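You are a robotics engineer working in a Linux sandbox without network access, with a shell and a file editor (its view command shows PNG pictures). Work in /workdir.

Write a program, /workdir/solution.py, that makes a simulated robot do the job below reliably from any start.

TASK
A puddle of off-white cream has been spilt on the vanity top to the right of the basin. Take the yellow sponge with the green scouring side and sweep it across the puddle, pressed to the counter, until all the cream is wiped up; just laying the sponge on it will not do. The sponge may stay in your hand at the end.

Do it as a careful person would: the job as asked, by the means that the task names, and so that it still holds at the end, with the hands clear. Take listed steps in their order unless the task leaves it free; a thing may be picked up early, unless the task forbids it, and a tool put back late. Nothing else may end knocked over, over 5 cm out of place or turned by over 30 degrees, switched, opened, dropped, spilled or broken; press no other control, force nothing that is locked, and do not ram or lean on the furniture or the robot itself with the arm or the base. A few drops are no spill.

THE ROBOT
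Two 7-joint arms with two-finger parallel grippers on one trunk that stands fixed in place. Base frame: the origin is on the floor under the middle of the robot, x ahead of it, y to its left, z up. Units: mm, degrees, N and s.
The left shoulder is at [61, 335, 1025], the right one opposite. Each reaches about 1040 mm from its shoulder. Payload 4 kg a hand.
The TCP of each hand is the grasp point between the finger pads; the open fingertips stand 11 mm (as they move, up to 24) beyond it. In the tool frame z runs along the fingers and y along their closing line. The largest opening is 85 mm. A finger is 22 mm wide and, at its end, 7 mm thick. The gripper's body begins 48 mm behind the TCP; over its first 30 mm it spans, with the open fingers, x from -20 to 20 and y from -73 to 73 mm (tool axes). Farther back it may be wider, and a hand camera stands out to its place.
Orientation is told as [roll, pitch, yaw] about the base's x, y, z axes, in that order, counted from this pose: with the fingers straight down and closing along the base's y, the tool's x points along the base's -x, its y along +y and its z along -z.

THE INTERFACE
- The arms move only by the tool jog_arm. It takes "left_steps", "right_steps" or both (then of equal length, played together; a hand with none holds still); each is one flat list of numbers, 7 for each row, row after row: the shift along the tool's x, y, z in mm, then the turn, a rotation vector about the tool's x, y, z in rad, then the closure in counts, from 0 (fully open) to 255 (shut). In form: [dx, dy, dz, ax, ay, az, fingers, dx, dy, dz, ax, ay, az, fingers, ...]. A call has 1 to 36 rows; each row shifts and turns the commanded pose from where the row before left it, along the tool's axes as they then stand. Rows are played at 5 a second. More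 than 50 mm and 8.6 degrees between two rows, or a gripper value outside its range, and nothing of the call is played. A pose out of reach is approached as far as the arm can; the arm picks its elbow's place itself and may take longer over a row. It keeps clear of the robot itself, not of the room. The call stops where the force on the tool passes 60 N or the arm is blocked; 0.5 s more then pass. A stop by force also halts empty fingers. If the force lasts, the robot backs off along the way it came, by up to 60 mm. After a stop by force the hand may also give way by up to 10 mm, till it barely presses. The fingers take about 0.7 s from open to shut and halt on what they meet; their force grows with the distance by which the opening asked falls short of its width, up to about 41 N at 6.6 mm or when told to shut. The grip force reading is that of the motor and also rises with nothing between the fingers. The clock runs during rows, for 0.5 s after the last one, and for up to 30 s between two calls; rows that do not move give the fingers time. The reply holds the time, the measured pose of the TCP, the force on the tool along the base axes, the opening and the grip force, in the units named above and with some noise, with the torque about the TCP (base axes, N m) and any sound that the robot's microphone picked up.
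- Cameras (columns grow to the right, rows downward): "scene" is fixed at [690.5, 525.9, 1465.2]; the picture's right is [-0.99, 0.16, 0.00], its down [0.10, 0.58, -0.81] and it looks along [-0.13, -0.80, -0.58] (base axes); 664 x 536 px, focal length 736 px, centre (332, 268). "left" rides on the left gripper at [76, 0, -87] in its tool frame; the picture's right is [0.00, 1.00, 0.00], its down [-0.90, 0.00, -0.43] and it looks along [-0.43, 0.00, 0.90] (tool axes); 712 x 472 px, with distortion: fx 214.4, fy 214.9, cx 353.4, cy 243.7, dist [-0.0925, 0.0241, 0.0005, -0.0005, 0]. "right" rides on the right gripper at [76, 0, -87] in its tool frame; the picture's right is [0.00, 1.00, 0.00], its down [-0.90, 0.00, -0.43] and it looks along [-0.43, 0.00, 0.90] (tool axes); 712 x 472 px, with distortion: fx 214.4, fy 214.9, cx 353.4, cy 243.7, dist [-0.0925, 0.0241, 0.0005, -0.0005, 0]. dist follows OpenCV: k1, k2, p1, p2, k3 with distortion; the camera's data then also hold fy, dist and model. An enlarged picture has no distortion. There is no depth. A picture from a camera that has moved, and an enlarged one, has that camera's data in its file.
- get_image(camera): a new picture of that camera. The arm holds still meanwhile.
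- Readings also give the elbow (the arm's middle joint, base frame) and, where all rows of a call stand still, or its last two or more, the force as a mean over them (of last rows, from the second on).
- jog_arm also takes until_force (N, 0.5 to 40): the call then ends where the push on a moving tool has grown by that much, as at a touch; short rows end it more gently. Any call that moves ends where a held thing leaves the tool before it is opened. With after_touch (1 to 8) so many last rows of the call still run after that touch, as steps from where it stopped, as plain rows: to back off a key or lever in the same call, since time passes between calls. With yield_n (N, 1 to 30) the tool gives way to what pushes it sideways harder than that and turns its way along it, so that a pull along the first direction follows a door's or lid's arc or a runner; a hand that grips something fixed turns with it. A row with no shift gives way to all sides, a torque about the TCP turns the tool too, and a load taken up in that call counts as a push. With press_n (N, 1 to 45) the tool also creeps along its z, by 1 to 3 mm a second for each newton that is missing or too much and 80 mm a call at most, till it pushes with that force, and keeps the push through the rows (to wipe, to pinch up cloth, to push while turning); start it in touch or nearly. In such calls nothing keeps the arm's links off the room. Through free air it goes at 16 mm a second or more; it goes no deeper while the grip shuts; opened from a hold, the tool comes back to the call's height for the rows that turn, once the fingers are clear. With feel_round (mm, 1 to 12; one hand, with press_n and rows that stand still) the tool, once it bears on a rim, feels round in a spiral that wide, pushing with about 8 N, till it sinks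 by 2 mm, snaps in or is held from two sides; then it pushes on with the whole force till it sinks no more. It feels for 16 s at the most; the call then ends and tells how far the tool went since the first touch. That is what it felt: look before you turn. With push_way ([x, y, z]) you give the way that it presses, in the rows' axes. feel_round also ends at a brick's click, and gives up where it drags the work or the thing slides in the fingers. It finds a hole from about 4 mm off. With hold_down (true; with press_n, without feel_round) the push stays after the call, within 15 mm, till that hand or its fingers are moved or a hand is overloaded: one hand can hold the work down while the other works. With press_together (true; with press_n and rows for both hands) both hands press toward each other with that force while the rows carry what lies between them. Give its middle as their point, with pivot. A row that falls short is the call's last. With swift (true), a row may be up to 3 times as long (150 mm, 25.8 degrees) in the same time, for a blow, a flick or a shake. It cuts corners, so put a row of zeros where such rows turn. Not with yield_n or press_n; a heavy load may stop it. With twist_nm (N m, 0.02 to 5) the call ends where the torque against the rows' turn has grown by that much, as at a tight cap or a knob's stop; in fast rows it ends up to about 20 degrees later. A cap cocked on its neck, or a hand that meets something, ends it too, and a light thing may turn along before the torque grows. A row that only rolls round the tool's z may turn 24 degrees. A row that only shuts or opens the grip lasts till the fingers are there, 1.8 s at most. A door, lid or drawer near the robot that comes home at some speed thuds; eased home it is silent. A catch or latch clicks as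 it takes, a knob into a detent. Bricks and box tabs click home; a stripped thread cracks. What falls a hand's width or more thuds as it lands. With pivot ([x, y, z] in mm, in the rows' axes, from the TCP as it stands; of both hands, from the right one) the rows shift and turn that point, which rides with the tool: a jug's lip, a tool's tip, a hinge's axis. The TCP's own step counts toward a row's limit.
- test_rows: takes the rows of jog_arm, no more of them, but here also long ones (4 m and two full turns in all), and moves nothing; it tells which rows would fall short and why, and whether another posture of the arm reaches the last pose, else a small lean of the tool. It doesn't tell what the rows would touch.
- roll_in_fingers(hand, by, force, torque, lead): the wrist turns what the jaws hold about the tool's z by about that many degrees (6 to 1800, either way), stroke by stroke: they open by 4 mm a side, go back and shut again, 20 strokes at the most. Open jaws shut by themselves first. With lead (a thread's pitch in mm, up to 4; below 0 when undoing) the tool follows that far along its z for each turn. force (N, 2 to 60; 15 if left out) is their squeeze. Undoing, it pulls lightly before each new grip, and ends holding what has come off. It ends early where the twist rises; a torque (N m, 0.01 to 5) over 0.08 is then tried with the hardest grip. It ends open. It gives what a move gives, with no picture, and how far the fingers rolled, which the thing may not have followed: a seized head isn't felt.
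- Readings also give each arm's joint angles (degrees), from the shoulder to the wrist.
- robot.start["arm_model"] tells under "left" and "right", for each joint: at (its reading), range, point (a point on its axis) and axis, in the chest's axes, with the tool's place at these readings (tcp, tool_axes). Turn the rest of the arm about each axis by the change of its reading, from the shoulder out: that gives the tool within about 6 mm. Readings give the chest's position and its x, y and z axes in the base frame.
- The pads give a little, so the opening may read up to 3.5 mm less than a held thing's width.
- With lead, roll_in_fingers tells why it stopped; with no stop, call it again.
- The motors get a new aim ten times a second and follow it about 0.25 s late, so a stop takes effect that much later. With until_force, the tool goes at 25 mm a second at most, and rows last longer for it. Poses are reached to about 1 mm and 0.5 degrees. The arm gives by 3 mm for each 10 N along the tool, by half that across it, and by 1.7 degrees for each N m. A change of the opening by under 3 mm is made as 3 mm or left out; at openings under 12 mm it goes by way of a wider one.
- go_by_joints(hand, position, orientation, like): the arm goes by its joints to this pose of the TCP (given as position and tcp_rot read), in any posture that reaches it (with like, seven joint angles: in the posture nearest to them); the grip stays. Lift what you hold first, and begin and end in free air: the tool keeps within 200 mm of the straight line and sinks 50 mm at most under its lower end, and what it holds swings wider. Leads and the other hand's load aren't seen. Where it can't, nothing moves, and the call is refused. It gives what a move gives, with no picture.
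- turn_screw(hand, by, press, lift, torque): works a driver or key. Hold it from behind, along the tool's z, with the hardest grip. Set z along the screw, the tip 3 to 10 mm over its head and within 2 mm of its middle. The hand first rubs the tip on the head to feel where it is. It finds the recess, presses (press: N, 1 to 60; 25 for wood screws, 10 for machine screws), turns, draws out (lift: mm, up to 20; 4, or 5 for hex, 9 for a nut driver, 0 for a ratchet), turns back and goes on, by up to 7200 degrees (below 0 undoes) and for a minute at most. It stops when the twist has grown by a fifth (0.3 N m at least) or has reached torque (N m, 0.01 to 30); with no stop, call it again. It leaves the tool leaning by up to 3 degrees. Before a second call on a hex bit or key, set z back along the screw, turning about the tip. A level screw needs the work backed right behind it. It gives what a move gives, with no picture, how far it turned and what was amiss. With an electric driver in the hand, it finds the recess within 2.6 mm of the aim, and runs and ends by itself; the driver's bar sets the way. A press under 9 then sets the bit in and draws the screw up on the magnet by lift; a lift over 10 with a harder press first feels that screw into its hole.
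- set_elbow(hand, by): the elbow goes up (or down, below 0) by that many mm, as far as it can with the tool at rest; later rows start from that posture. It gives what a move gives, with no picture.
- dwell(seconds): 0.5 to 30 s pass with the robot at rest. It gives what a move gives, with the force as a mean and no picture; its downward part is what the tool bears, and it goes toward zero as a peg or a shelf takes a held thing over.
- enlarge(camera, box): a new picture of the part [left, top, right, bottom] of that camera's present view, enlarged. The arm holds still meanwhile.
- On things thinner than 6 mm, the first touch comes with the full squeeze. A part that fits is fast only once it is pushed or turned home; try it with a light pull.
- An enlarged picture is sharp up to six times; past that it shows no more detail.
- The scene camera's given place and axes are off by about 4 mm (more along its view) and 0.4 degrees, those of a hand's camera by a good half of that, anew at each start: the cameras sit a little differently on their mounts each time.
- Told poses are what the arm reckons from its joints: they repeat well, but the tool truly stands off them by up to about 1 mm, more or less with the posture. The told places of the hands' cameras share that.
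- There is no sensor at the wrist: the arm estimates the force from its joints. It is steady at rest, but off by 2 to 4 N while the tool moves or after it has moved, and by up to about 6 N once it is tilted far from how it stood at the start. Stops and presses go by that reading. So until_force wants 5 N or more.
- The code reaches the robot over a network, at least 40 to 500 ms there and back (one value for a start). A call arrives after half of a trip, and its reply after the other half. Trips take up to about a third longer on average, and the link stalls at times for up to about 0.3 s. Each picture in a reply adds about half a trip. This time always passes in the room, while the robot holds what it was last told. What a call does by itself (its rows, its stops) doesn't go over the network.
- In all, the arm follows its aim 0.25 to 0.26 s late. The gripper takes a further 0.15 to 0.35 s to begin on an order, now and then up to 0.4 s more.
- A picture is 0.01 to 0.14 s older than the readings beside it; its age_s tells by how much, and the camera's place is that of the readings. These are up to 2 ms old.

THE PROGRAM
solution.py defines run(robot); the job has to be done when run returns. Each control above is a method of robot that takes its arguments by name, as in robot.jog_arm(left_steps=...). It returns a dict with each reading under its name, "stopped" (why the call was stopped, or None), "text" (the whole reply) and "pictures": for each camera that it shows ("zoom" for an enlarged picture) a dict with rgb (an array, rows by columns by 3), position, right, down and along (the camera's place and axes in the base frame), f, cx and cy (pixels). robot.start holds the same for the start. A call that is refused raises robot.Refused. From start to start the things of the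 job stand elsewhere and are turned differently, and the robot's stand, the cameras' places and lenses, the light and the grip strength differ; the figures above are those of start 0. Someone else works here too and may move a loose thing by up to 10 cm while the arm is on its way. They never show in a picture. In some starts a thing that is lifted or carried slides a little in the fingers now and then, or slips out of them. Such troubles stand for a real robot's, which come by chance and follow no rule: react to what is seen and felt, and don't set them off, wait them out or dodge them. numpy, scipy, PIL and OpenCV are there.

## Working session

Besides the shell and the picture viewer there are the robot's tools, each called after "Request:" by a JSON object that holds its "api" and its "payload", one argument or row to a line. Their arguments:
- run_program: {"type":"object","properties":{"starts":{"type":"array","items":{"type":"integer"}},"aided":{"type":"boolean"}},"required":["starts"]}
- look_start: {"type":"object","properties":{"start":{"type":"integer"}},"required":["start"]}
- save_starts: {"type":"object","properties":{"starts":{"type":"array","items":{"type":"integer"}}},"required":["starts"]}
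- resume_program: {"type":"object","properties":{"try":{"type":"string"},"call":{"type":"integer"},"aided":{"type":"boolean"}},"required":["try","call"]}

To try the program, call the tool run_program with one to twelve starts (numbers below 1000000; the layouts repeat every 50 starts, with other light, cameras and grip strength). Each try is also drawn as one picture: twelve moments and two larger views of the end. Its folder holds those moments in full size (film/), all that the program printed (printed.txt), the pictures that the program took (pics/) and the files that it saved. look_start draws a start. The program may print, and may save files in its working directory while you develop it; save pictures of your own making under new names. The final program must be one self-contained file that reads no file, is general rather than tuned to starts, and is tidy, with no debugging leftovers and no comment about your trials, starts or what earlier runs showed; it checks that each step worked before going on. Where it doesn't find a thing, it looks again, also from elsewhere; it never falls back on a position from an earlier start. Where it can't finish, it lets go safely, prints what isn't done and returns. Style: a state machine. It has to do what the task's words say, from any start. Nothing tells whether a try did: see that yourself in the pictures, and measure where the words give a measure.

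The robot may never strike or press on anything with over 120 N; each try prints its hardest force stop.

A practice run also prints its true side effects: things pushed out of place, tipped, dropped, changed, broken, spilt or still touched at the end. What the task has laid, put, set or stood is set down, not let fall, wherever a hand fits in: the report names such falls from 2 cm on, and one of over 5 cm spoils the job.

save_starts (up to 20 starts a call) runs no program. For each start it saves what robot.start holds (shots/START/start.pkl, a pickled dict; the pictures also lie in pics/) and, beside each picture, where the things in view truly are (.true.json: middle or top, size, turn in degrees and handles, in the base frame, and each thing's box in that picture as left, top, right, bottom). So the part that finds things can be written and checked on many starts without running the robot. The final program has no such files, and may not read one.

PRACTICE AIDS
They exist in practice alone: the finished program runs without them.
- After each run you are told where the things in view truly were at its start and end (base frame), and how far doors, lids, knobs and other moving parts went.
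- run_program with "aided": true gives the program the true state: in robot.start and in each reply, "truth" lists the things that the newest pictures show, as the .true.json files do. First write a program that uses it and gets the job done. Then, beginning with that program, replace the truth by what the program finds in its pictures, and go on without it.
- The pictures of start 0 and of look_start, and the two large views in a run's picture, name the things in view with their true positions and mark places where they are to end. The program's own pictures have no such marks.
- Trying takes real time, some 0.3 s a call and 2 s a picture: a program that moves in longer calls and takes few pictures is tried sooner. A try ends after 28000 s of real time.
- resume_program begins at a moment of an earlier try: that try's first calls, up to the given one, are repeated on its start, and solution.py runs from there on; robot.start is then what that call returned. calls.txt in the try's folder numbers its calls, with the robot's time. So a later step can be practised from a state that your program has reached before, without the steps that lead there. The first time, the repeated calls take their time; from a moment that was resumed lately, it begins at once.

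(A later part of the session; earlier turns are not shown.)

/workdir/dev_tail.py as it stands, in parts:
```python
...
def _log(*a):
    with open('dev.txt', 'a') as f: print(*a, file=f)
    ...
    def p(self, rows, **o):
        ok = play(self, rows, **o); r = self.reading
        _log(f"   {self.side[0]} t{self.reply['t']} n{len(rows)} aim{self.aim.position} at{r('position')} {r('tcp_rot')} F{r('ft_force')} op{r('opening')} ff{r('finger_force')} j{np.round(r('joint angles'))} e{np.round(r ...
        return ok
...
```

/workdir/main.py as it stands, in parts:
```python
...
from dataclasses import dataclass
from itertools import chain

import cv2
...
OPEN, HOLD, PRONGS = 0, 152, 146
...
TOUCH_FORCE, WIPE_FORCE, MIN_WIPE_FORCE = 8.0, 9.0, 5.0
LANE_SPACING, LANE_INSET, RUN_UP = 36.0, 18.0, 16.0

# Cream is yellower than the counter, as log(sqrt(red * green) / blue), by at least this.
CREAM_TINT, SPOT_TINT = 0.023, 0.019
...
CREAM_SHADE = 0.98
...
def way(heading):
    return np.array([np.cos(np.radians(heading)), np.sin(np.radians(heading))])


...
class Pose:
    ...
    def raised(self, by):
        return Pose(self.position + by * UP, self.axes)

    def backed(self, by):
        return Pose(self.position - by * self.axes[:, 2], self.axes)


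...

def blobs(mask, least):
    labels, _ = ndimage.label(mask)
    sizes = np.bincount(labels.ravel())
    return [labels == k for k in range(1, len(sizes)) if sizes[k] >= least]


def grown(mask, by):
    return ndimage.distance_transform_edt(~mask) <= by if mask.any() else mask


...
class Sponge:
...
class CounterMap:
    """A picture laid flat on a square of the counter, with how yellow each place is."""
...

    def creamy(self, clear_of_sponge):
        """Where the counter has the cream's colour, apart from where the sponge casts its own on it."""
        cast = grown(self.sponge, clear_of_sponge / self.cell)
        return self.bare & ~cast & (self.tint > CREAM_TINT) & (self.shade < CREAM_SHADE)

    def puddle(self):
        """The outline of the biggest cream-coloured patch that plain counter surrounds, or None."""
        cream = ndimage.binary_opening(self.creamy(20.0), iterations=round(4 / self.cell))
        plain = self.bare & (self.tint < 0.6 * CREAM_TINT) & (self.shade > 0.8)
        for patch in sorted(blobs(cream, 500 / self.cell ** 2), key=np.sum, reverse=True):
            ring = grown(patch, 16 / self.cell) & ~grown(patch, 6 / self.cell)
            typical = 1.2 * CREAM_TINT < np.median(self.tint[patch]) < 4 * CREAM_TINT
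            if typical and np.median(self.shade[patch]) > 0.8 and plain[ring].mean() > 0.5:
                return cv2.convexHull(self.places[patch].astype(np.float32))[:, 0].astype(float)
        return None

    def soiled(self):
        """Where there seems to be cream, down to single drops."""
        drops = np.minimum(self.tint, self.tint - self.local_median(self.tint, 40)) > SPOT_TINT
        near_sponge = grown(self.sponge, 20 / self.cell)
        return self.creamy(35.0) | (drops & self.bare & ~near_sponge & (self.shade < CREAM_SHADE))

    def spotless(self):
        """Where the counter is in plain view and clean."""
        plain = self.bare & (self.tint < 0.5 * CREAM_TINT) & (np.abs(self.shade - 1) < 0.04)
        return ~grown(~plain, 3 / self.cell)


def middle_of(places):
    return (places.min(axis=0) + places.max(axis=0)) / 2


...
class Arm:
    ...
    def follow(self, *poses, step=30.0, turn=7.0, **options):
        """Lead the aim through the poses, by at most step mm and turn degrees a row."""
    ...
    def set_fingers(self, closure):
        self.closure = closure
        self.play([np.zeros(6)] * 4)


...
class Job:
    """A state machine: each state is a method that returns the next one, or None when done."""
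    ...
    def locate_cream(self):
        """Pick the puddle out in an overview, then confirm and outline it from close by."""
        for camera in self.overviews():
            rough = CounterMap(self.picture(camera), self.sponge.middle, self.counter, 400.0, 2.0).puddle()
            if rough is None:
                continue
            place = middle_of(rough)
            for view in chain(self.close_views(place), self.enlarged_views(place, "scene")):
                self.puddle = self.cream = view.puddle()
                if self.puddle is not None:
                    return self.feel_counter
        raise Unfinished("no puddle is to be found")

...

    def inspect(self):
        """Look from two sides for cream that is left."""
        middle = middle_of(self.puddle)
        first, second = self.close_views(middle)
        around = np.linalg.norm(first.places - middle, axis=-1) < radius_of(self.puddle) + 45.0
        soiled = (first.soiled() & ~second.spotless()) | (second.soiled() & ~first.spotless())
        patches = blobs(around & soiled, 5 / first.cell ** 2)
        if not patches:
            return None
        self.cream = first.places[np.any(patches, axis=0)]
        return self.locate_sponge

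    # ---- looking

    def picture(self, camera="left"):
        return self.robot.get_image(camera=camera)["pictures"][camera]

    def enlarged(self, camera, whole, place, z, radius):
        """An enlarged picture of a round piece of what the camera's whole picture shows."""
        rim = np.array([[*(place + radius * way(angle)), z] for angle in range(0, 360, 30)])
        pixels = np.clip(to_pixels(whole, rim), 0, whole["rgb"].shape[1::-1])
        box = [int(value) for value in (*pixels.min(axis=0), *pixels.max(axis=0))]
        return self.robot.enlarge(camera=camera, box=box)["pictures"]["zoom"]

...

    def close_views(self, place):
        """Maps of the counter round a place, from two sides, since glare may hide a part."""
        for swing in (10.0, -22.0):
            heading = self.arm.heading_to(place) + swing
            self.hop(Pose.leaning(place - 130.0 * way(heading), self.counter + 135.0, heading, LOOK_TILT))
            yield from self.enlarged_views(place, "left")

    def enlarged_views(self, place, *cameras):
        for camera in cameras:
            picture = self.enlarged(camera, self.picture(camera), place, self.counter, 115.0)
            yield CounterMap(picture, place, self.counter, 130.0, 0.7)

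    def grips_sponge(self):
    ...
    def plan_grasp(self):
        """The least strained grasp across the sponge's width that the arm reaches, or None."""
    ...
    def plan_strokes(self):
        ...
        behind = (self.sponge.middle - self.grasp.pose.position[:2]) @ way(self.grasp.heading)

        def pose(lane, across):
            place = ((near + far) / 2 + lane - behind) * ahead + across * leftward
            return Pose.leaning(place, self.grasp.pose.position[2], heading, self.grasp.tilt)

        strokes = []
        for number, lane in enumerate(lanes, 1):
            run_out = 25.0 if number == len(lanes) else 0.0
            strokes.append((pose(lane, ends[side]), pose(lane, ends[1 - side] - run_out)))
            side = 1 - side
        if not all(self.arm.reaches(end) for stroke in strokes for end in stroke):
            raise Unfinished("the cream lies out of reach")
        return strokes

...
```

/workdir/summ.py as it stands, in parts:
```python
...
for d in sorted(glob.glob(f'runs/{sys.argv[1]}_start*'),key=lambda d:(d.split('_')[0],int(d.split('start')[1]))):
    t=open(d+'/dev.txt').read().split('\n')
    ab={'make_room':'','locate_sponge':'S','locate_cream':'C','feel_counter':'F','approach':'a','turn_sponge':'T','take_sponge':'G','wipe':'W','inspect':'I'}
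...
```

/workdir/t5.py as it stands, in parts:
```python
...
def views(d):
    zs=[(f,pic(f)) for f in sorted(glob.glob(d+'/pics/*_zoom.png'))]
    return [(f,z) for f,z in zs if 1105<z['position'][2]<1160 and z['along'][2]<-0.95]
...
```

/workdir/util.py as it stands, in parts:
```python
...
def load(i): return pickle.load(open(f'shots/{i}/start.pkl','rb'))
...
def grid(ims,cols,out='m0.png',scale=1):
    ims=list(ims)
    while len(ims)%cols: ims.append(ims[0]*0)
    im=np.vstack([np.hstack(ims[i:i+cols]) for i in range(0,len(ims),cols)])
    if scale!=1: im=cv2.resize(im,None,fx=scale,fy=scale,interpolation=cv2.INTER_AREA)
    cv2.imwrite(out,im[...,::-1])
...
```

```bash
cd /workdir; python3 - <<'EOF'
s=open('main.py').read()
def rep(a,b):
    global s
    assert s.count(a)==1,(s.count(a),a)
    s=s.replace(a,b)
rep('''    def enlarged_views(self, place, *cameras):
        for camera in cameras:
            picture = self.enlarged(camera, self.picture(camera), place, self.counter, 115.0)
            yield CounterMap(picture, place, self.counter, 130.0, 0.7)
''','''    def counter_map(self, place, camera):
        """A fine map round a place. The exposure varies, so a washed-out picture is taken again."""
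        whole, pictures = self.picture(camera), []
        while len(pictures) < 6 and all(washed_out(picture) > 0.12 for picture in pictures):
            pictures.append(self.enlarged(camera, whole, place, self.counter, 115.0))
        return CounterMap(min(pictures, key=washed_out), place, self.counter, 140.0, 0.7)
''')
rep('''            yield from self.enlarged_views(place, "left")
''','''            yield self.counter_map(place, "left")
        if also_scene:
            yield self.counter_map(place, "scene")
''')
rep("    def close_views(self, place):","    def close_views(self, place, also_scene=False):")
rep('''            place = middle_of(rough)
            for view in chain(self.close_views(place), self.enlarged_views(place, "scene")):
''','''            for view in self.close_views(middle_of(rough), also_scene=True):
''')
rep("from itertools import chain\n","")
rep('''def blobs(mask, least):''','''def washed_out(picture):
    """The share of a picture that is overexposed."""
    return np.mean(picture["rgb"].max(axis=2) > 251)


def blobs(mask, least):''')
a=s.index('    def inspect(self):');b=s.index('    # ---- looking')
s=s[:a]+'''    def inspect(self):
        """Look over the swept area from two sides; what one view suspects counts unless the other clears it."""
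        low, high = self.puddle.min(axis=0), self.puddle.max(axis=0)
        first, second = self.close_views(middle_of(self.puddle))
        swept = np.all((first.places > low - SWEPT_MARGIN) & (first.places < high + SWEPT_MARGIN), axis=-1)
        soiled = (first.soiled() & ~second.spotless()) | (second.soiled() & ~first.spotless())
        patches = blobs(swept & soiled, 5 / first.cell ** 2)
        if not patches:
            return None
        # The sponge's size covers the rest of the way, so the strokes need not stray toward other things.
        self.cream = np.clip(first.places[np.any(patches, axis=0)], low - 12.0, high + 12.0)
        return self.locate_sponge

'''+s[b:]
rep('''LANE_SPACING, LANE_INSET, RUN_UP = 36.0, 18.0, 16.0
''','''LANE_SPACING, LANE_INSET, RUN_UP = 36.0, 18.0, 16.0
SWEPT_MARGIN = np.array([45.0, 90.0])   # how far the strokes reach beyond the puddle, in x and y
''')
open('main.py','w').write(s)
EOF
cat > t8.py <<'EOF'
from t5 import *
n=0
for d in sorted(glob.glob(f'runs/{sys.argv[1]}_start*')):
    zs=views(d)
    if len(zs)<3: continue
    z=zs[0][1];c=np.array(z['position'][:2])+130*np.array(z['along'][:2])/np.hypot(*z['along'][:2])
    pud=M.CounterMap(z,c,880.,140.,.7).puddle(); mid=M.middle_of(pud)
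    for k in range(1,len(zs)-1,2):
        a,b=(M.CounterMap(p,mid,880.,140.,.7) for f,p in zs[k:k+2])
        ar=np.all((a.places>pud.min(0)-M.SWEPT_MARGIN)&(a.places<pud.max(0)+M.SWEPT_MARGIN),axis=-1)
        bl=M.blobs(((a.soiled()&~b.spotless())|(b.soiled()&~a.spotless()))&ar,10)
        n+=1
        w=[round(float(M.washed_out(p)),2) for f,p in zs[k:k+2]]
        if bl or max(w)>.1: print(zs[k][0][5:],w,[(int(m.sum()),(a.places[m].mean(0)-mid).round().tolist()) for m in bl])
print(n,'pairs')
EOF
python3 t8.py '0[01][0-9]'; for d in runs/00[89]_* runs/01*; do ls $d/pics | grep -c "0[0-9][1-9]_scene.png"; done | tr '\n' ' '
```

```text
008_start12/pics/210_zoom.png [0.45, 0.07] []
008_start13/pics/057_zoom.png [0.06, 0.46] []
008_start20/pics/102_zoom.png [0.01, 0.0] [(15, [67.0, -90.0])]
008_start20/pics/142_zoom.png [0.04, 0.02] [(19, [53.0, -107.0])]
008_start22/pics/135_zoom.png [0.0, 0.0] [(25, [53.0, -116.0])]
011_start119/pics/053_zoom.png [0.05, 0.77] [(1191, [28.0, -58.0]), (43, [62.0, -99.0])]
011_start119/pics/098_zoom.png [0.07, 0.54] []
011_start523/pics/051_zoom.png [0.73, 0.03] [(1010, [4.0, -49.0]), (363, [80.0, -65.0])]
011_start523/pics/094_zoom.png [0.15, 0.72] []
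57 pairs
0 0 0 0 0 0 0 0 0 0 0 0 0 0 0 0 0 0 0 0 0 0 0 0 0 0 0 0 0 0 0 0 0 0 0 0 
```

```bash
cd /workdir; python3 - <<'EOF'
s=open('main.py').read()
def rep(a,b):
    global s
    assert s.count(a)==1,(s.count(a),a)
    s=s.replace(a,b)
a=s.index('    def creamy(self');b=s.index('    def puddle(self):')
s=s[:a]+'''    def dim_counter(self, clear_of_sponge):
        """Where the counter is a little darker than around, away from the colour that the sponge casts on it."""
        return self.bare & (self.shade < CREAM_SHADE) & ~grown(self.sponge, clear_of_sponge / self.cell)

'''+s[b:]
rep('''        cream = ndimage.binary_opening(self.creamy(20.0), iterations=round(4 / self.cell))
''','''        cream = self.dim_counter(20.0) & (self.tint > CREAM_TINT)
        cream = ndimage.binary_opening(cream, iterations=round(4 / self.cell))
''')
rep('''        near_sponge = grown(self.sponge, 20 / self.cell)
        return self.creamy(35.0) | (drops & self.bare & ~near_sponge & (self.shade < CREAM_SHADE))
''','''        return self.dim_counter(35.0) & (drops | (self.tint > CREAM_TINT))
''')
rep("run_out = 25.0 if","run_out = 35.0 if")
open('main.py','w').write(s)
EOF
python3 t8.py '0[01][0-9]'
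cat > dev_fault.py <<'EOF'

# ---- dev fault injection, chosen by the layout's right-hand start position
def _faults():
    import zlib
    state = {'n': {}}
    def once(name, k=1):
        state['n'][name] = state['n'].get(name, 0) + 1
        return state['n'][name] == k
    run0 = Job.run
    def run1(self):
        key = round(self.robot.start['right_position'][0], 1)
        state['mode'] = MODES[zlib.crc32(str(key).encode()) % len(MODES)] if not isinstance(MODES, dict) else MODES.get(key, 'none')
        _log('MODE', state['mode'], key); print('MODE', state['mode']); run0(self)
    Job.run = run1
    def drop(job, go):
        keep = job.arm.closure; job.arm.set_fingers(OPEN); go(); job.arm.set_fingers(keep)
    ap, tk, pr, wp, ps = Job.approach, Job.take_sponge, Job.press, Job.wipe, Job.plan_strokes
    def approach(self):
        m = state['mode']
        if m.startswith('far') and once('ap'):
            d = {'farA': [-70, 70], 'farB': [-40, -90], 'farC': [90, 30]}[m]
            self.sponge = Sponge(self.sponge.middle + d, self.sponge.top, self.sponge.angle + 25)
        return ap(self)
    def take_sponge(self):
        m = state['mode']
        if m.startswith('late') and once('tk'):
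            h = self.grasp.heading
            d = {'lateA': 35 * way(h + 90), 'lateB': -45 * way(h), 'lateC': 12 * way(h + 90), 'lateD': 50 * way(h)}[m]
            self.sponge = Sponge(self.sponge.middle + d, self.sponge.top, self.sponge.angle); self.grasp = self.plan_grasp() or self.grasp
        return tk(self)
    def wipe(self):
        if state['mode'] == 'dropcarry' and once('wp'):
            a = self.arm.aim; mid = middle_of(self.puddle)
            self.arm.follow(Pose(np.append(mid + [-10, -25], a.position[2]), a.axes), step=20.0)
            drop(self, lambda: self.arm.follow(self.arm.aim.raised(25), step=10.0))
        return wp(self)
    def press(self, resting, depth, unloaded):
        r = pr(self, resting, depth, unloaded)
        if state['mode'] == 'dropwipe' and once('pr'):
            a = self.arm.aim; mid = middle_of(self.puddle)
            self.arm.follow(Pose(np.append(0.6 * a.position[:2] + 0.4 * mid, a.position[2]), a.axes), step=10.0)
            self.arm.follow(self.arm.aim.raised(r), step=10.0)
            drop(self, lambda: self.arm.follow(self.arm.aim.raised(35), self.arm.aim.raised(35).backed(70), step=10.0))
        return r
    def plan_strokes(self):
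        st = ps(self)
        if state['mode'].startswith('half') and once('ps'):
            sh = np.array([{'halfA': -55.0, 'halfB': -22.0}[state['mode']], 0, 0])
            lo = min(st[0], key=lambda p: p.position[1]); hi = max(st[0], key=lambda p: p.position[1])
            lo, hi = Pose(lo.position + sh, lo.axes), Pose(hi.position + sh, hi.axes)
            return [(lo, hi), (hi, Pose(lo.position - [0, 35, 0], lo.axes))]
        return st
    for f in (approach, take_sponge, wipe, press, plan_strokes): setattr(Job, f.__name__, f)
_faults()
EOF
python3 - <<'EOF'
from util import *
m=dict(zip((0,1,3,4,5,6,9,10,11,16,17),('farA','farB','farC','lateA','lateB','lateC','lateD','dropcarry','dropwipe','halfA','halfB')))
M={round(load(i)['right_position'][0],1):v for i,v in m.items()};print(M,len(M))
open('solution.py','w').write(open('main.py').read()+open('dev_tail.py').read()+f"\nMODES={M}\n"+open('dev_fault.py').read())
EOF
python3 -c "import solution"
```

```text
008_start12/pics/210_zoom.png [0.45, 0.07] []
008_start13/pics/057_zoom.png [0.06, 0.46] []
011_start119/pics/053_zoom.png [0.05, 0.77] [(1191, [28.0, -58.0])]
011_start119/pics/098_zoom.png [0.07, 0.54] []
011_start523/pics/051_zoom.png [0.73, 0.03] [(1010, [4.0, -49.0]), (363, [80.0, -65.0])]
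011_start523/pics/094_zoom.png [0.15, 0.72] []
57 pairs
{408.4: 'farA', 409.8: 'farB', 442.4: 'farC', 427.9: 'lateA', 347.4: 'lateB', 405.2: 'lateC', 365.6: 'lateD', 446.2: 'dropcarry', 428.9: 'dropwipe', 348.5: 'halfA', 401.1: 'halfB'} 11
```

Request:
{"api": "run_program", "payload": {
  "starts": [0,1,3,4,5,6,9,10,11,16,17]
}}

```text
start 0: the program ran to its end; ended at 75 s after 47 calls; force stops 0; side effects: none; picture: runs/012_start0/film.png
truly, at the start (base frame, mm): sponge middle [751.0, -101.0, 896.0]; makeup mirror head middle [788.0, -358.0, 1173.0], turned to 37.0 degrees (shut -20.0, open 200.0); mirror light knob middle [759.0, -315.0, 918.0], turned to 0.0 degrees (shut 0.0, open 90.0); mirror cord middle [691.0, -417.0, 887.0]; makeup mirror middle [788.0, -358.0, 1030.0], turned -146.0 degrees
truly, at the end (base frame, mm): sponge middle [760.0, -82.0, 896.0]; pink lotion cap middle [938.0, -114.0, 998.0], turned -96.0 degrees; pink lotion bottle middle [938.0, -114.0, 937.0], turned -96.0 degrees; black body mist bottle middle [993.0, -60.0, 968.0], turned -102.0 degrees; paper towel roll middle [885.0, -200.0, 1021.0], turned 110.0 degrees; mouthwash bottle middle [1078.0, 19.0, 1009.0], turned -104.0 degrees; makeup mirror head middle [788.0, -358.0, 1173.0], turned to 37.0 degrees (shut -20.0, open 200.0); mirror cord middle [691.0, -417.0, 887.0]; brow gel bottle middle [1022.0, -115.0, 927.0], turned -90.0 degrees; roll-on perfume bottle middle [1005.0, -167.0, 929.0], turned -90.0 degrees; purple body mist bottle middle [1088.0, -63.0, 957.0], turned -60.0 degrees; cold tap lever middle [1052.0, 386.0, 949.0], turned to 0.0 degrees (shut 0.0, open 75.0)
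truly, parts that move: makeup mirror head turns from -20 (shut) to 200 (open) degrees: 37 at the start, 37 to 37 on the way, 37 at the end; mirror light knob turns from 0 (shut) to 90 (open) degrees: 0 at the start, 0 to 0 on the way, 0 at the end; pink lotion spray button slides from 0 (shut) to 5 (open) mm: -0 at the start, -0 to -0 on the way, -0 at the end; cold tap lever turns from 0 (shut) to 75 (open) degrees: 0 at the start, 0 to 0 on the way, 0 at the end; right vanity drawer slides from 0 (shut) to 360 (open) mm: 0 at the start, 0 to 0 on the way, 0 at the end; eye wash box flap turns from 0 (shut) to 160 (open) degrees: -0 at the start, -0 to -0 on the way, -0 at the end
MODE farA
Done: the cream is wiped up and the sponge lies on the counter.

start 1: the program ran to its end; ended at 87 s after 51 calls; force stops 0; side effects: none; picture: runs/012_start1/film.png
truly, at the start (base frame, mm): sponge middle [746.0, -50.0, 896.0]; mirror cord middle [741.0, -367.0, 887.0]; night light middle [679.0, -532.0, 1218.0], turned 180.0 degrees; makeup mirror head middle [838.0, -308.0, 1173.0], turned to 37.0 degrees (shut -20.0, open 200.0); mirror light knob middle [809.0, -265.0, 918.0], turned to 0.0 degrees (shut 0.0, open 90.0)
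truly, at the end (base frame, mm): sponge middle [812.0, -38.0, 896.0]; pink lotion spray button middle [988.0, -64.0, 1006.0], slid to -0.0 (shut 0.0, open 5.0); pink lotion cap middle [988.0, -64.0, 998.0], turned -96.0 degrees; pink lotion bottle middle [988.0, -64.0, 937.0], turned -96.0 degrees; black body mist bottle middle [1043.0, -10.0, 968.0], turned -102.0 degrees; black body mist spray button middle [1043.0, -10.0, 1068.0], slid to -0.0 (shut 0.0, open 5.0); black body mist cap middle [1043.0, -10.0, 1062.0], turned -102.0 degrees; night light middle [679.0, -532.0, 1218.0], turned 180.0 degrees; paper towel roll middle [935.0, -150.0, 1021.0], turned 110.0 degrees; mouthwash bottle middle [1128.0, 69.0, 1009.0], turned -104.0 degrees; brow gel bottle middle [1072.0, -65.0, 927.0], turned -90.0 degrees; roll-on perfume cap middle [1055.0, -117.0, 983.0], turned -90.0 degrees; roll-on perfume bottle middle [1055.0, -117.0, 929.0], turned -90.0 degrees; purple body mist bottle middle [1138.0, -13.0, 957.0], turned -60.0 degrees
truly, parts that move: makeup mirror head turns from -20 (shut) to 200 (open) degrees: 37 at the start, 37 to 37 on the way, 37 at the end; mirror light knob turns from 0 (shut) to 90 (open) degrees: 0 at the start, 0 to 0 on the way, 0 at the end; pink lotion spray button slides from 0 (shut) to 5 (open) mm: -0 at the start, -0 to -0 on the way, -0 at the end; black body mist spray button slides from 0 (shut) to 5 (open) mm: -0 at the start, -0 to -0 on the way, -0 at the end; cold tap lever turns from 0 (shut) to 75 (open) degrees: 0 at the start, 0 to 0 on the way, 0 at the end; right vanity drawer slides from 0 (shut) to 360 (open) mm: 0 at the start, 0 to 0 on the way, 0 at the end; eye wash box flap turns from 0 (shut) to 160 (open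) degrees: -0 at the start, -0 to -0 on the way, -0 at the end
MODE farB
Done: the cream is wiped up and the sponge lies on the counter.

start 3: the program ran to its end; ended at 83 s after 49 calls; force stops 0; side effects: none; picture: runs/012_start3/film.png
truly, at the start (base frame, mm): sponge middle [623.0, -52.0, 896.0]; mirror light knob middle [709.0, -265.0, 918.0], turned to 0.0 degrees (shut 0.0, open 90.0); mirror cord middle [641.0, -367.0, 887.0]; makeup mirror head middle [738.0, -308.0, 1173.0], turned to 37.0 degrees (shut -20.0, open 200.0); makeup mirror middle [738.0, -308.0, 1030.0], turned -146.0 degrees; paper towel roll middle [835.0, -150.0, 1021.0], turned 110.0 degrees; tissue box middle [666.0, -480.0, 936.0], turned -90.0 degrees
truly, at the end (base frame, mm): sponge middle [712.0, -34.0, 896.0]; pink lotion cap middle [888.0, -64.0, 998.0], turned -96.0 degrees; pink lotion bottle middle [888.0, -64.0, 937.0], turned -96.0 degrees; makeup mirror head middle [738.0, -308.0, 1173.0], turned to 37.0 degrees (shut -20.0, open 200.0); black body mist bottle middle [943.0, -10.0, 968.0], turned -102.0 degrees; mirror cord middle [641.0, -367.0, 887.0]; paper towel roll middle [835.0, -150.0, 1021.0], turned 110.0 degrees; tissue box middle [666.0, -480.0, 936.0], turned -90.0 degrees; mouthwash bottle middle [1028.0, 69.0, 1009.0], turned -104.0 degrees; mirror light knob middle [709.0, -265.0, 918.0], turned to 0.0 degrees (shut 0.0, open 90.0); mouthwash cap middle [1028.0, 69.0, 1128.0], turned -104.0 degrees; brow gel bottle middle [972.0, -65.0, 927.0], turned -90.0 degrees; makeup mirror middle [738.0, -308.0, 1030.0], turned -146.0 degrees; roll-on perfume bottle middle [955.0, -117.0, 929.0], turned -90.0 degrees;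 purple body mist bottle middle [1038.0, -13.0, 957.0], turned -60.0 degrees
truly, parts that move: mirror light knob turns from 0 (shut) to 90 (open) degrees: 0 at the start, 0 to 0 on the way, 0 at the end; makeup mirror head turns from -20 (shut) to 200 (open) degrees: 37 at the start, 37 to 37 on the way, 37 at the end; pink lotion spray button slides from 0 (shut) to 5 (open) mm: -0 at the start, -0 to -0 on the way, -0 at the end; cold tap lever turns from 0 (shut) to 75 (open) degrees: 0 at the start, 0 to 0 on the way, 0 at the end; right vanity drawer slides from 0 (shut) to 360 (open) mm: 0 at the start, 0 to 0 on the way, 0 at the end; eye wash box flap turns from 0 (shut) to 160 (open) degrees: -0 at the start, -0 to -0 on the way, -0 at the end; hot tap lever turns from 0 (shut) to 75 (open) degrees: 0 at the start, 0 to 0 on the way, 0 at the end
MODE farC
Done: the cream is wiped up and the sponge lies on the counter.

start 4: the program ran to its end; ended at 82 s after 57 calls; force stops 0; side effects: none; picture: runs/012_start4/film.png
truly, at the start (base frame, mm): sponge middle [672.0, -94.0, 896.0]; makeup mirror head middle [788.0, -358.0, 1173.0], turned to 37.0 degrees (shut -20.0, open 200.0); mirror light knob middle [759.0, -315.0, 918.0], turned to 0.0 degrees (shut 0.0, open 90.0); mirror cord middle [691.0, -417.0, 887.0]
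truly, at the end (base frame, mm): sponge middle [759.0, -85.0, 896.0]; pink lotion cap middle [938.0, -114.0, 998.0], turned -96.0 degrees; pink lotion bottle middle [938.0, -114.0, 937.0], turned -96.0 degrees; black body mist bottle middle [993.0, -60.0, 968.0], turned -102.0 degrees; paper towel roll middle [885.0, -200.0, 1021.0], turned 110.0 degrees; mouthwash bottle middle [1078.0, 19.0, 1009.0], turned -104.0 degrees; makeup mirror head middle [788.0, -358.0, 1173.0], turned to 37.0 degrees (shut -20.0, open 200.0); brow gel bottle middle [1022.0, -115.0, 927.0], turned -90.0 degrees; mirror cord middle [691.0, -417.0, 887.0]; roll-on perfume bottle middle [1005.0, -167.0, 929.0], turned -90.0 degrees; purple body mist bottle middle [1088.0, -63.0, 957.0], turned -60.0 degrees; cold tap lever middle [1052.0, 386.0, 949.0], turned to 0.0 degrees (shut 0.0, open 75.0); tissue box middle [716.0, -530.0, 936.0], turned -90.0 degrees
truly, parts that move: makeup mirror head turns from -20 (shut) to 200 (open) degrees: 37 at the start, 37 to 37 on the way, 37 at the end; mirror light knob turns from 0 (shut) to 90 (open) degrees: 0 at the start, 0 to 0 on the way, 0 at the end; pink lotion spray button slides from 0 (shut) to 5 (open) mm: -0 at the start, -0 to -0 on the way, -0 at the end; cold tap lever turns from 0 (shut) to 75 (open) degrees: 0 at the start, 0 to 0 on the way, 0 at the end; right vanity drawer slides from 0 (shut) to 360 (open) mm: 0 at the start, 0 to 0 on the way, 0 at the end
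MODE lateA
Done: the cream is wiped up and the sponge lies on the counter.

start 5: the program ran to its end; ended at 98 s after 56 calls; force stops 0; side effects: none; picture: runs/012_start5/film.png
truly, at the start (base frame, mm): sponge middle [791.0, -76.0, 896.0]
truly, at the end (base frame, mm): sponge middle [808.0, -83.0, 896.0]; pink lotion spray button middle [988.0, -114.0, 1006.0], slid to -0.0 (shut 0.0, open 5.0); pink lotion cap middle [988.0, -114.0, 998.0], turned -96.0 degrees; pink lotion bottle middle [988.0, -114.0, 937.0], turned -96.0 degrees; black body mist spray button middle [1043.0, -60.0, 1068.0], slid to -0.0 (shut 0.0, open 5.0); black body mist cap middle [1043.0, -60.0, 1062.0], turned -102.0 degrees; black body mist bottle middle [1043.0, -60.0, 968.0], turned -102.0 degrees; paper towel roll middle [935.0, -200.0, 1021.0], turned 110.0 degrees; night light middle [679.0, -582.0, 1218.0], turned 180.0 degrees; mouthwash bottle middle [1128.0, 19.0, 1009.0], turned -104.0 degrees; brow gel cap middle [1072.0, -115.0, 975.0], turned -90.0 degrees; brow gel bottle middle [1072.0, -115.0, 927.0], turned -90.0 degrees; roll-on perfume cap middle [1055.0, -167.0, 983.0], turned -90.0 degrees; roll-on perfume bottle middle [1055.0, -167.0, 929.0], turned -90.0 degrees; purple body mist bottle middle [1138.0, -63.0, 957.0], turned -60.0 degrees
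truly, parts that move: pink lotion spray button slides from 0 (shut) to 5 (open) mm: -0 at the start, -0 to -0 on the way, -0 at the end; black body mist spray button slides from 0 (shut) to 5 (open) mm: -0 at the start, -0 to -0 on the way, -0 at the end; mirror light knob turns from 0 (shut) to 90 (open) degrees: 0 at the start, 0 to 0 on the way, 0 at the end; cold tap lever turns from 0 (shut) to 75 (open) degrees: 0 at the start, 0 to 0 on the way, 0 at the end; right vanity drawer slides from 0 (shut) to 360 (open) mm: 0 at the start, 0 to 0 on the way, 0 at the end; makeup mirror head turns from -20 (shut) to 200 (open) degrees: 37 at the start, 37 to 37 on the way, 37 at the end; eye wash box flap turns from 0 (shut) to 160 (open) degrees: -0 at the start, -0 to -0 on the way, -0 at the end
MODE lateB
Done: the cream is wiped up and the sponge lies on the counter.

start 6: the program ran to its end; ended at 80 s after 52 calls; force stops 0; side effects: none; picture: runs/012_start6/film.png
truly, at the start (base frame, mm): sponge middle [720.0, -93.0, 896.0]; makeup mirror head middle [788.0, -358.0, 1173.0], turned to 37.0 degrees (shut -20.0, open 200.0); mirror cord middle [691.0, -417.0, 887.0]; mirror light knob middle [759.0, -315.0, 918.0], turned to 0.0 degrees (shut 0.0, open 90.0)
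truly, at the end (base frame, mm): sponge middle [761.0, -84.0, 896.0]; pink lotion spray button middle [938.0, -114.0, 1006.0], slid to -0.0 (shut 0.0, open 5.0); pink lotion cap middle [938.0, -114.0, 998.0], turned -96.0 degrees; pink lotion bottle middle [938.0, -114.0, 937.0], turned -96.0 degrees; black body mist bottle middle [993.0, -60.0, 968.0], turned -102.0 degrees; paper towel roll middle [885.0, -200.0, 1021.0], turned 110.0 degrees; mouthwash bottle middle [1078.0, 19.0, 1009.0], turned -104.0 degrees; brow gel cap middle [1022.0, -115.0, 975.0], turned -90.0 degrees; brow gel bottle middle [1022.0, -115.0, 927.0], turned -90.0 degrees; mirror cord middle [691.0, -417.0, 887.0]; roll-on perfume bottle middle [1005.0, -167.0, 929.0], turned -90.0 degrees; purple body mist cap middle [1088.0, -63.0, 1040.0], turned -60.0 degrees; purple body mist bottle middle [1088.0, -63.0, 957.0], turned -60.0 degrees
truly, parts that move: makeup mirror head turns from -20 (shut) to 200 (open) degrees: 37 at the start, 37 to 37 on the way, 37 at the end; mirror light knob turns from 0 (shut) to 90 (open) degrees: 0 at the start, 0 to 0 on the way, 0 at the end; pink lotion spray button slides from 0 (shut) to 5 (open) mm: -0 at the start, -0 to -0 on the way, -0 at the end; cold tap lever turns from 0 (shut) to 75 (open) degrees: 0 at the start, 0 to 0 on the way, 0 at the end; right vanity drawer slides from 0 (shut) to 360 (open) mm: 0 at the start, 0 to 0 on the way, 0 at the end
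MODE lateC
Done: the cream is wiped up and the sponge lies on the counter.

start 9: the program ran to its end; ended at 93 s after 53 calls; force stops 0; side effects: none; picture: runs/012_start9/film.png
truly, at the start (base frame, mm): sponge middle [671.0, 61.0, 896.0]
truly, at the end (base frame, mm): sponge middle [768.0, 14.0, 896.0]; pink lotion bottle middle [938.0, -14.0, 937.0], turned -96.0 degrees; black body mist bottle middle [993.0, 40.0, 968.0], turned -102.0 degrees; black body mist cap middle [993.0, 40.0, 1062.0], turned -102.0 degrees; paper towel roll middle [885.0, -100.0, 1021.0], turned 110.0 degrees; mirror cord middle [691.0, -317.0, 887.0]; makeup mirror head middle [788.0, -258.0, 1173.0], turned to 37.0 degrees (shut -20.0, open 200.0); tissue box middle [716.0, -430.0, 936.0], turned -90.0 degrees; mouthwash bottle middle [1078.0, 119.0, 1009.0], turned -104.0 degrees; brow gel bottle middle [1022.0, -15.0, 927.0], turned -90.0 degrees; mouthwash cap middle [1078.0, 119.0, 1128.0], turned -104.0 degrees; roll-on perfume bottle middle [1005.0, -67.0, 929.0], turned -90.0 degrees
truly, parts that move: makeup mirror head turns from -20 (shut) to 200 (open) degrees: 37 at the start, 37 to 37 on the way, 37 at the end; mirror light knob turns from 0 (shut) to 90 (open) degrees: 0 at the start, 0 to 0 on the way, 0 at the end; pink lotion spray button slides from 0 (shut) to 5 (open) mm: -0 at the start, -0 to -0 on the way, -0 at the end; cold tap lever turns from 0 (shut) to 75 (open) degrees: 0 at the start, 0 to 0 on the way, 0 at the end; right vanity drawer slides from 0 (shut) to 360 (open) mm: 0 at the start, 0 to 0 on the way, 0 at the end
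MODE lateD
Done: the cream is wiped up and the sponge lies on the counter.

start 10: the program ran to its end; ended at 120 s after 62 calls; force stops 0; side effects: none; picture: runs/012_start10/film.png
truly, at the start (base frame, mm): sponge middle [747.0, 43.0, 896.0]; makeup mirror head middle [788.0, -258.0, 1173.0], turned to 37.0 degrees (shut -20.0, open 200.0); mirror light knob middle [759.0, -215.0, 918.0], turned to 0.0 degrees (shut 0.0, open 90.0); mirror cord middle [691.0, -317.0, 887.0]; makeup mirror middle [788.0, -258.0, 1030.0], turned -146.0 degrees; paper towel roll middle [885.0, -100.0, 1021.0], turned 110.0 degrees
truly, at the end (base frame, mm): sponge middle [767.0, 14.0, 896.0]; pink lotion cap middle [938.0, -14.0, 998.0], turned -96.0 degrees; pink lotion bottle middle [938.0, -14.0, 937.0], turned -96.0 degrees; black body mist bottle middle [993.0, 40.0, 968.0], turned -102.0 degrees; black body mist cap middle [993.0, 40.0, 1062.0], turned -102.0 degrees; paper towel roll middle [885.0, -100.0, 1021.0], turned 110.0 degrees; mirror cord middle [691.0, -317.0, 887.0]; tissue box middle [716.0, -430.0, 936.0], turned -90.0 degrees; makeup mirror head middle [788.0, -258.0, 1173.0], turned to 37.0 degrees (shut -20.0, open 200.0); mouthwash bottle middle [1078.0, 119.0, 1009.0], turned -104.0 degrees; brow gel bottle middle [1022.0, -15.0, 927.0], turned -90.0 degrees; roll-on perfume bottle middle [1005.0, -67.0, 929.0], turned -90.0 degrees
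truly, parts that move: makeup mirror head turns from -20 (shut) to 200 (open) degrees: 37 at the start, 37 to 37 on the way, 37 at the end; mirror light knob turns from 0 (shut) to 90 (open) degrees: 0 at the start, 0 to 0 on the way, 0 at the end; pink lotion spray button slides from 0 (shut) to 5 (open) mm: -0 at the start, -0 to -0 on the way, -0 at the end; cold tap lever turns from 0 (shut) to 75 (open) degrees: 0 at the start, 0 to 0 on the way, 0 at the end; eye wash box flap turns from 0 (shut) to 160 (open) degrees: -0 at the start, -0 to -0 on the way, -0 at the end; right vanity drawer slides from 0 (shut) to 360 (open) mm: 0 at the start, 0 to 0 on the way, 0 at the end; hot tap lever turns from 0 (shut) to 75 (open) degrees: 0 at the start, 0 to 0 on the way, 0 at the end
MODE dropcarry
Done: the cream is wiped up and the sponge lies on the counter.

start 11: the program ran to its end; ended at 133 s after 70 calls; force stops 0; side effects: none; picture: runs/012_start11/film.png
truly, at the start (base frame, mm): sponge middle [679.0, -15.0, 896.0]; night light switch middle [634.0, -461.0, 1178.0], slid to 0.0 (shut 0.0, open 10.0); makeup mirror head middle [788.0, -258.0, 1173.0], turned to 37.0 degrees (shut -20.0, open 200.0); night light middle [629.0, -482.0, 1218.0], turned 180.0 degrees; mirror cord middle [691.0, -317.0, 887.0]; mirror light knob middle [759.0, -215.0, 918.0], turned to 0.0 degrees (shut 0.0, open 90.0); makeup mirror middle [788.0, -258.0, 1030.0], turned -146.0 degrees; tissue box middle [716.0, -430.0, 936.0], turned -90.0 degrees
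truly, at the end (base frame, mm): sponge middle [766.0, 17.0, 896.0]; night light switch middle [634.0, -461.0, 1178.0], slid to 0.0 (shut 0.0, open 10.0); night light middle [629.0, -482.0, 1218.0], turned 180.0 degrees; pink lotion cap middle [938.0, -14.0, 998.0], turned -96.0 degrees; pink lotion bottle middle [938.0, -14.0, 937.0], turned -96.0 degrees; black body mist cap middle [993.0, 40.0, 1062.0], turned -102.0 degrees; black body mist bottle middle [993.0, 40.0, 968.0], turned -102.0 degrees; paper towel roll middle [885.0, -100.0, 1021.0], turned 110.0 degrees; mouthwash bottle middle [1078.0, 119.0, 1009.0], turned -104.0 degrees; mirror cord middle [691.0, -317.0, 887.0]; tissue box middle [716.0, -430.0, 936.0], turned -90.0 degrees; makeup mirror head middle [788.0, -258.0, 1173.0], turned to 37.0 degrees (shut -20.0, open 200.0); brow gel bottle middle [1022.0, -15.0, 927.0], turned -90.0 degrees; mouthwash cap middle [1078.0, 119.0, 1128.0], turned -104.0 degrees; roll-on perfume bottle middle [1005.0, -67.0, 929.0], turned -90.0 degrees; mirror light knob middle [759.0, -215.0, 918.0], turned to 0.0 degrees (shut 0.0, open 90.0)
truly, parts that move: night light switch slides from 0 (shut) to 10 (open) mm: 0 at the start, 0 to 0 on the way, 0 at the end; makeup mirror head turns from -20 (shut) to 200 (open) degrees: 37 at the start, 37 to 37 on the way, 37 at the end; mirror light knob turns from 0 (shut) to 90 (open) degrees: 0 at the start, 0 to 0 on the way, 0 at the end; pink lotion spray button slides from 0 (shut) to 5 (open) mm: -0 at the start, -0 to -0 on the way, -0 at the end; cold tap lever turns from 0 (shut) to 75 (open) degrees: 0 at the start, 0 to 0 on the way, 0 at the end; right vanity drawer slides from 0 (shut) to 360 (open) mm: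 0 at the start, 0 to 0 on the way, 0 at the end
MODE dropwipe
Done: the cream is wiped up and the sponge lies on the counter.

start 16: the program ran to its end; ended at 118 s after 74 calls; force stops 0; side effects: none; picture: runs/012_start16/film.png
truly, at the start (base frame, mm): sponge middle [807.0, -32.0, 896.0]
truly, at the end (base frame, mm): sponge middle [785.0, -42.0, 896.0]; pink lotion cap middle [938.0, -64.0, 998.0], turned -96.0 degrees; pink lotion bottle middle [938.0, -64.0, 937.0], turned -96.0 degrees; black body mist bottle middle [993.0, -10.0, 968.0], turned -102.0 degrees; paper towel roll middle [885.0, -150.0, 1021.0], turned 110.0 degrees; makeup mirror head middle [788.0, -308.0, 1173.0], turned to 37.0 degrees (shut -20.0, open 200.0); mouthwash bottle middle [1078.0, 69.0, 1009.0], turned -104.0 degrees; mirror cord middle [691.0, -367.0, 887.0]; brow gel bottle middle [1022.0, -65.0, 927.0], turned -90.0 degrees; tissue box middle [716.0, -480.0, 936.0], turned -90.0 degrees; roll-on perfume bottle middle [1005.0, -117.0, 929.0], turned -90.0 degrees; purple body mist bottle middle [1088.0, -13.0, 957.0], turned -60.0 degrees
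truly, parts that move: makeup mirror head turns from -20 (shut) to 200 (open) degrees: 37 at the start, 37 to 37 on the way, 37 at the end; pink lotion spray button slides from 0 (shut) to 5 (open) mm: -0 at the start, -0 to -0 on the way, -0 at the end; mirror light knob turns from 0 (shut) to 90 (open) degrees: 0 at the start, 0 to 0 on the way, 0 at the end; cold tap lever turns from 0 (shut) to 75 (open) degrees: 0 at the start, 0 to 0 on the way, 0 at the end; right vanity drawer slides from 0 (shut) to 360 (open) mm: 0 at the start, 0 to 0 on the way, 0 at the end
MODE halfA
Done: the cream is wiped up and the sponge lies on the counter.

start 17: the program ran to its end; ended at 148 s after 82 calls; force stops 0; side effects: none; picture: runs/012_start17/film.png
truly, at the start (base frame, mm): sponge middle [636.0, -58.0, 896.0]; makeup mirror head middle [738.0, -358.0, 1173.0], turned to 37.0 degrees (shut -20.0, open 200.0); mirror light knob middle [709.0, -315.0, 918.0], turned to 0.0 degrees (shut 0.0, open 90.0); mirror cord middle [641.0, -417.0, 887.0]; makeup mirror middle [738.0, -358.0, 1030.0], turned -146.0 degrees; tissue box middle [666.0, -530.0, 936.0], turned -90.0 degrees; paper towel roll middle [835.0, -200.0, 1021.0], turned 110.0 degrees
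truly, at the end (base frame, mm): sponge middle [748.0, -93.0, 896.0]; pink lotion cap middle [888.0, -114.0, 998.0], turned -96.0 degrees; makeup mirror head middle [738.0, -358.0, 1173.0], turned to 37.0 degrees (shut -20.0, open 200.0); pink lotion bottle middle [888.0, -114.0, 937.0], turned -96.0 degrees; black body mist bottle middle [943.0, -60.0, 968.0], turned -102.0 degrees; mirror cord middle [641.0, -417.0, 887.0]; paper towel roll middle [835.0, -200.0, 1021.0], turned 110.0 degrees; mouthwash bottle middle [1028.0, 19.0, 1009.0], turned -104.0 degrees; mirror light knob middle [709.0, -315.0, 918.0], turned to 0.0 degrees (shut 0.0, open 90.0); tissue box middle [666.0, -530.0, 936.0], turned -90.0 degrees; brow gel bottle middle [972.0, -115.0, 927.0], turned -90.0 degrees; makeup mirror middle [738.0, -358.0, 1030.0], turned -146.0 degrees; cold tap lever middle [1002.0, 386.0, 949.0], turned to 0.0 degrees (shut 0.0, open 75.0); roll-on perfume bottle middle [955.0, -167.0, 929.0], turned -90.0 degrees
truly, parts that move: makeup mirror head turns from -20 (shut) to 200 (open) degrees: 37 at the start, 37 to 37 on the way, 37 at the end; mirror light knob turns from 0 (shut) to 90 (open) degrees: 0 at the start, 0 to 0 on the way, 0 at the end; pink lotion spray button slides from 0 (shut) to 5 (open) mm: -0 at the start, -0 to -0 on the way, -0 at the end; cold tap lever turns from 0 (shut) to 75 (open) degrees: 0 at the start, 0 to 0 on the way, 0 at the end; right vanity drawer slides from 0 (shut) to 360 (open) mm: 0 at the start, 0 to 0 on the way, 0 at the end; hair mist spray button slides from 0 (shut) to 5 (open) mm: -0 at the start, -0 to -0 on the way, -0 at the end; eye wash box flap turns from 0 (shut) to 160 (open) degrees: -0 at the start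, -0 to -0 on the way, -0 at the end
MODE halfB
Done: the cream is wiped up and the sponge lies on the counter.
```

```bash
cd /workdir; python3 summ.py 012 | cut -c1-230; python3 - <<'EOF'
import sys; sys.argv=['x']
from t5 import *
ims=[]
for s in (10,11,16,17):
    d=f'runs/012_start{s}'; zs=views(d)
    z=zs[0][1];c=np.array(z['position'][:2])+130*np.array(z['along'][:2])/np.hypot(*z['along'][:2])
    print(s,[l[l.index('cream'):].strip() for l in open(d+'/dev.txt') if '->' in l][-1],len(zs))
    sel=zs if len(zs)==5 else zs[:3]+zs[-2:]
    for f,p in sel:
        a=enh(top(p,880,c[0]-140,c[0]+140,c[1]-140,c[1]+140,.85)[:328,:328],4).copy();cv2.putText(a,f[5:],(5,20),0,.5,(255,0,0),1);ims.append(a)
grid(ims,5)
EOF
```

```text
012_start0 SCFaaGWI minz 912.1 ff 5.1 elbow 1259.0 j3 -42.0 48.0 ['[750.3 -99.7] 913.5 -6.3 counter 880.3 grasp (-6, 45) '] 
012_start1 SCFaSaGWI minz 910.0 ff 5.4 elbow 1138.0 j3 -66.0 10.0 ['[744.8 -51.5] 913.4 -86.4 counter 880.4 grasp (-86, 45) '] 
012_start3 SCFaSaGWI minz 912.4 ff 4.9 elbow 1232.0 j3 -54.0 46.0 ['[626.3 -52.1] 908.7 7.7 counter 880.4 grasp (8, 45) '] 
012_start4 SCFaGaaGWI minz 910.1 ff 4.6 elbow 1273.0 j3 -58.0 12.0 ['[672.7 -99.2] 909.7 -36.7 counter 879.7 grasp (-37, 45) ', '[672.3 -99.1] 909.7 -36.7 counter 879.7 grasp (-37, 45) '] 
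012_start5 SCFaGaaGWI minz 911.8 ff 4.8 elbow 1235.0 j3 -45.0 21.0 ['[792.9 -76.5] 911.2 -7.7 counter 880.9 grasp (-8, 45) ', '[793.1 -76.4] 911.4 -7.7 counter 880.9 grasp (-8, 45) '] 
012_start6 SCFaGaGWI minz 910.4 ff 6.3 elbow 1245.0 j3 -61.0 9.0 ['[718.8 -93. ] 914.4 -53.6 counter 879.5 grasp (-54, 45) ', '[718.9 -93. ] 914.5 -54.1 counter 879.5 grasp (-54, 45) '] 
012_start9 SCFaGaaGWI minz 913.9 ff 5.4 elbow 1302.0 j3 -56.0 34.0 ['[671.4  60.6] 914.3 -6.2 counter 880.5 grasp (-6, 45) ', '[671.6  60.5] 914.3 -6.2 counter 880.5 grasp (-6, 45) '] 
012_start10 SCFaGWSaGWI minz 912.3 ff 5.9 elbow 1302.0 j3 -49.0 34.0 ['[746.1  45.3] 909.1 1.7 counter 880.6 grasp (2, 45) ', '[771.6 138.1] 909.0 -1.0 counter 880.6 grasp (-1, 45) '] 
012_start11 SCFaGWSaGWI minz 905.5 ff 4.8 elbow 1298.0 j3 -49.0 26.0 ['[679.5 -15.9] 908.2 -23.3 counter 880.3 grasp (-23, 45) ', '[776.  79.] 908.0 -7.5 counter 880.3 grasp (-8, 45) '] 
012_start16 SCFaGWISaGWI minz 911.0 ff 4.5 elbow 1254.0 j3 -57.0 33.0 ['[807.3 -33.8] 910.4 -5.7 counter 880.1 grasp (-6, 45) ', '[712.8 -40. ] 910.1 -10.9 counter 880.1 grasp (-11, 45) '] 
012_start17 SCFaGWISaGWI minz 910.9 ff 5.9 elbow 1255.0 j3 -57.0 59.0 ['[633. -56.] 910.8 13.4 counter 881.1 grasp (13, 45) ', '[690.8 -81.5] 910.3 -10.1 counter 881.1 grasp (-10, 45) '] 
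10 cream [737.6  97.7] [821.6 192.2] 3
11 cream [742.5  91.8] [820.9 182.8] 3
16 cream [779.5  37.7] [825.  128.7] 5
17 cream [768.5  31. ] [773.4  39.4] 10
```

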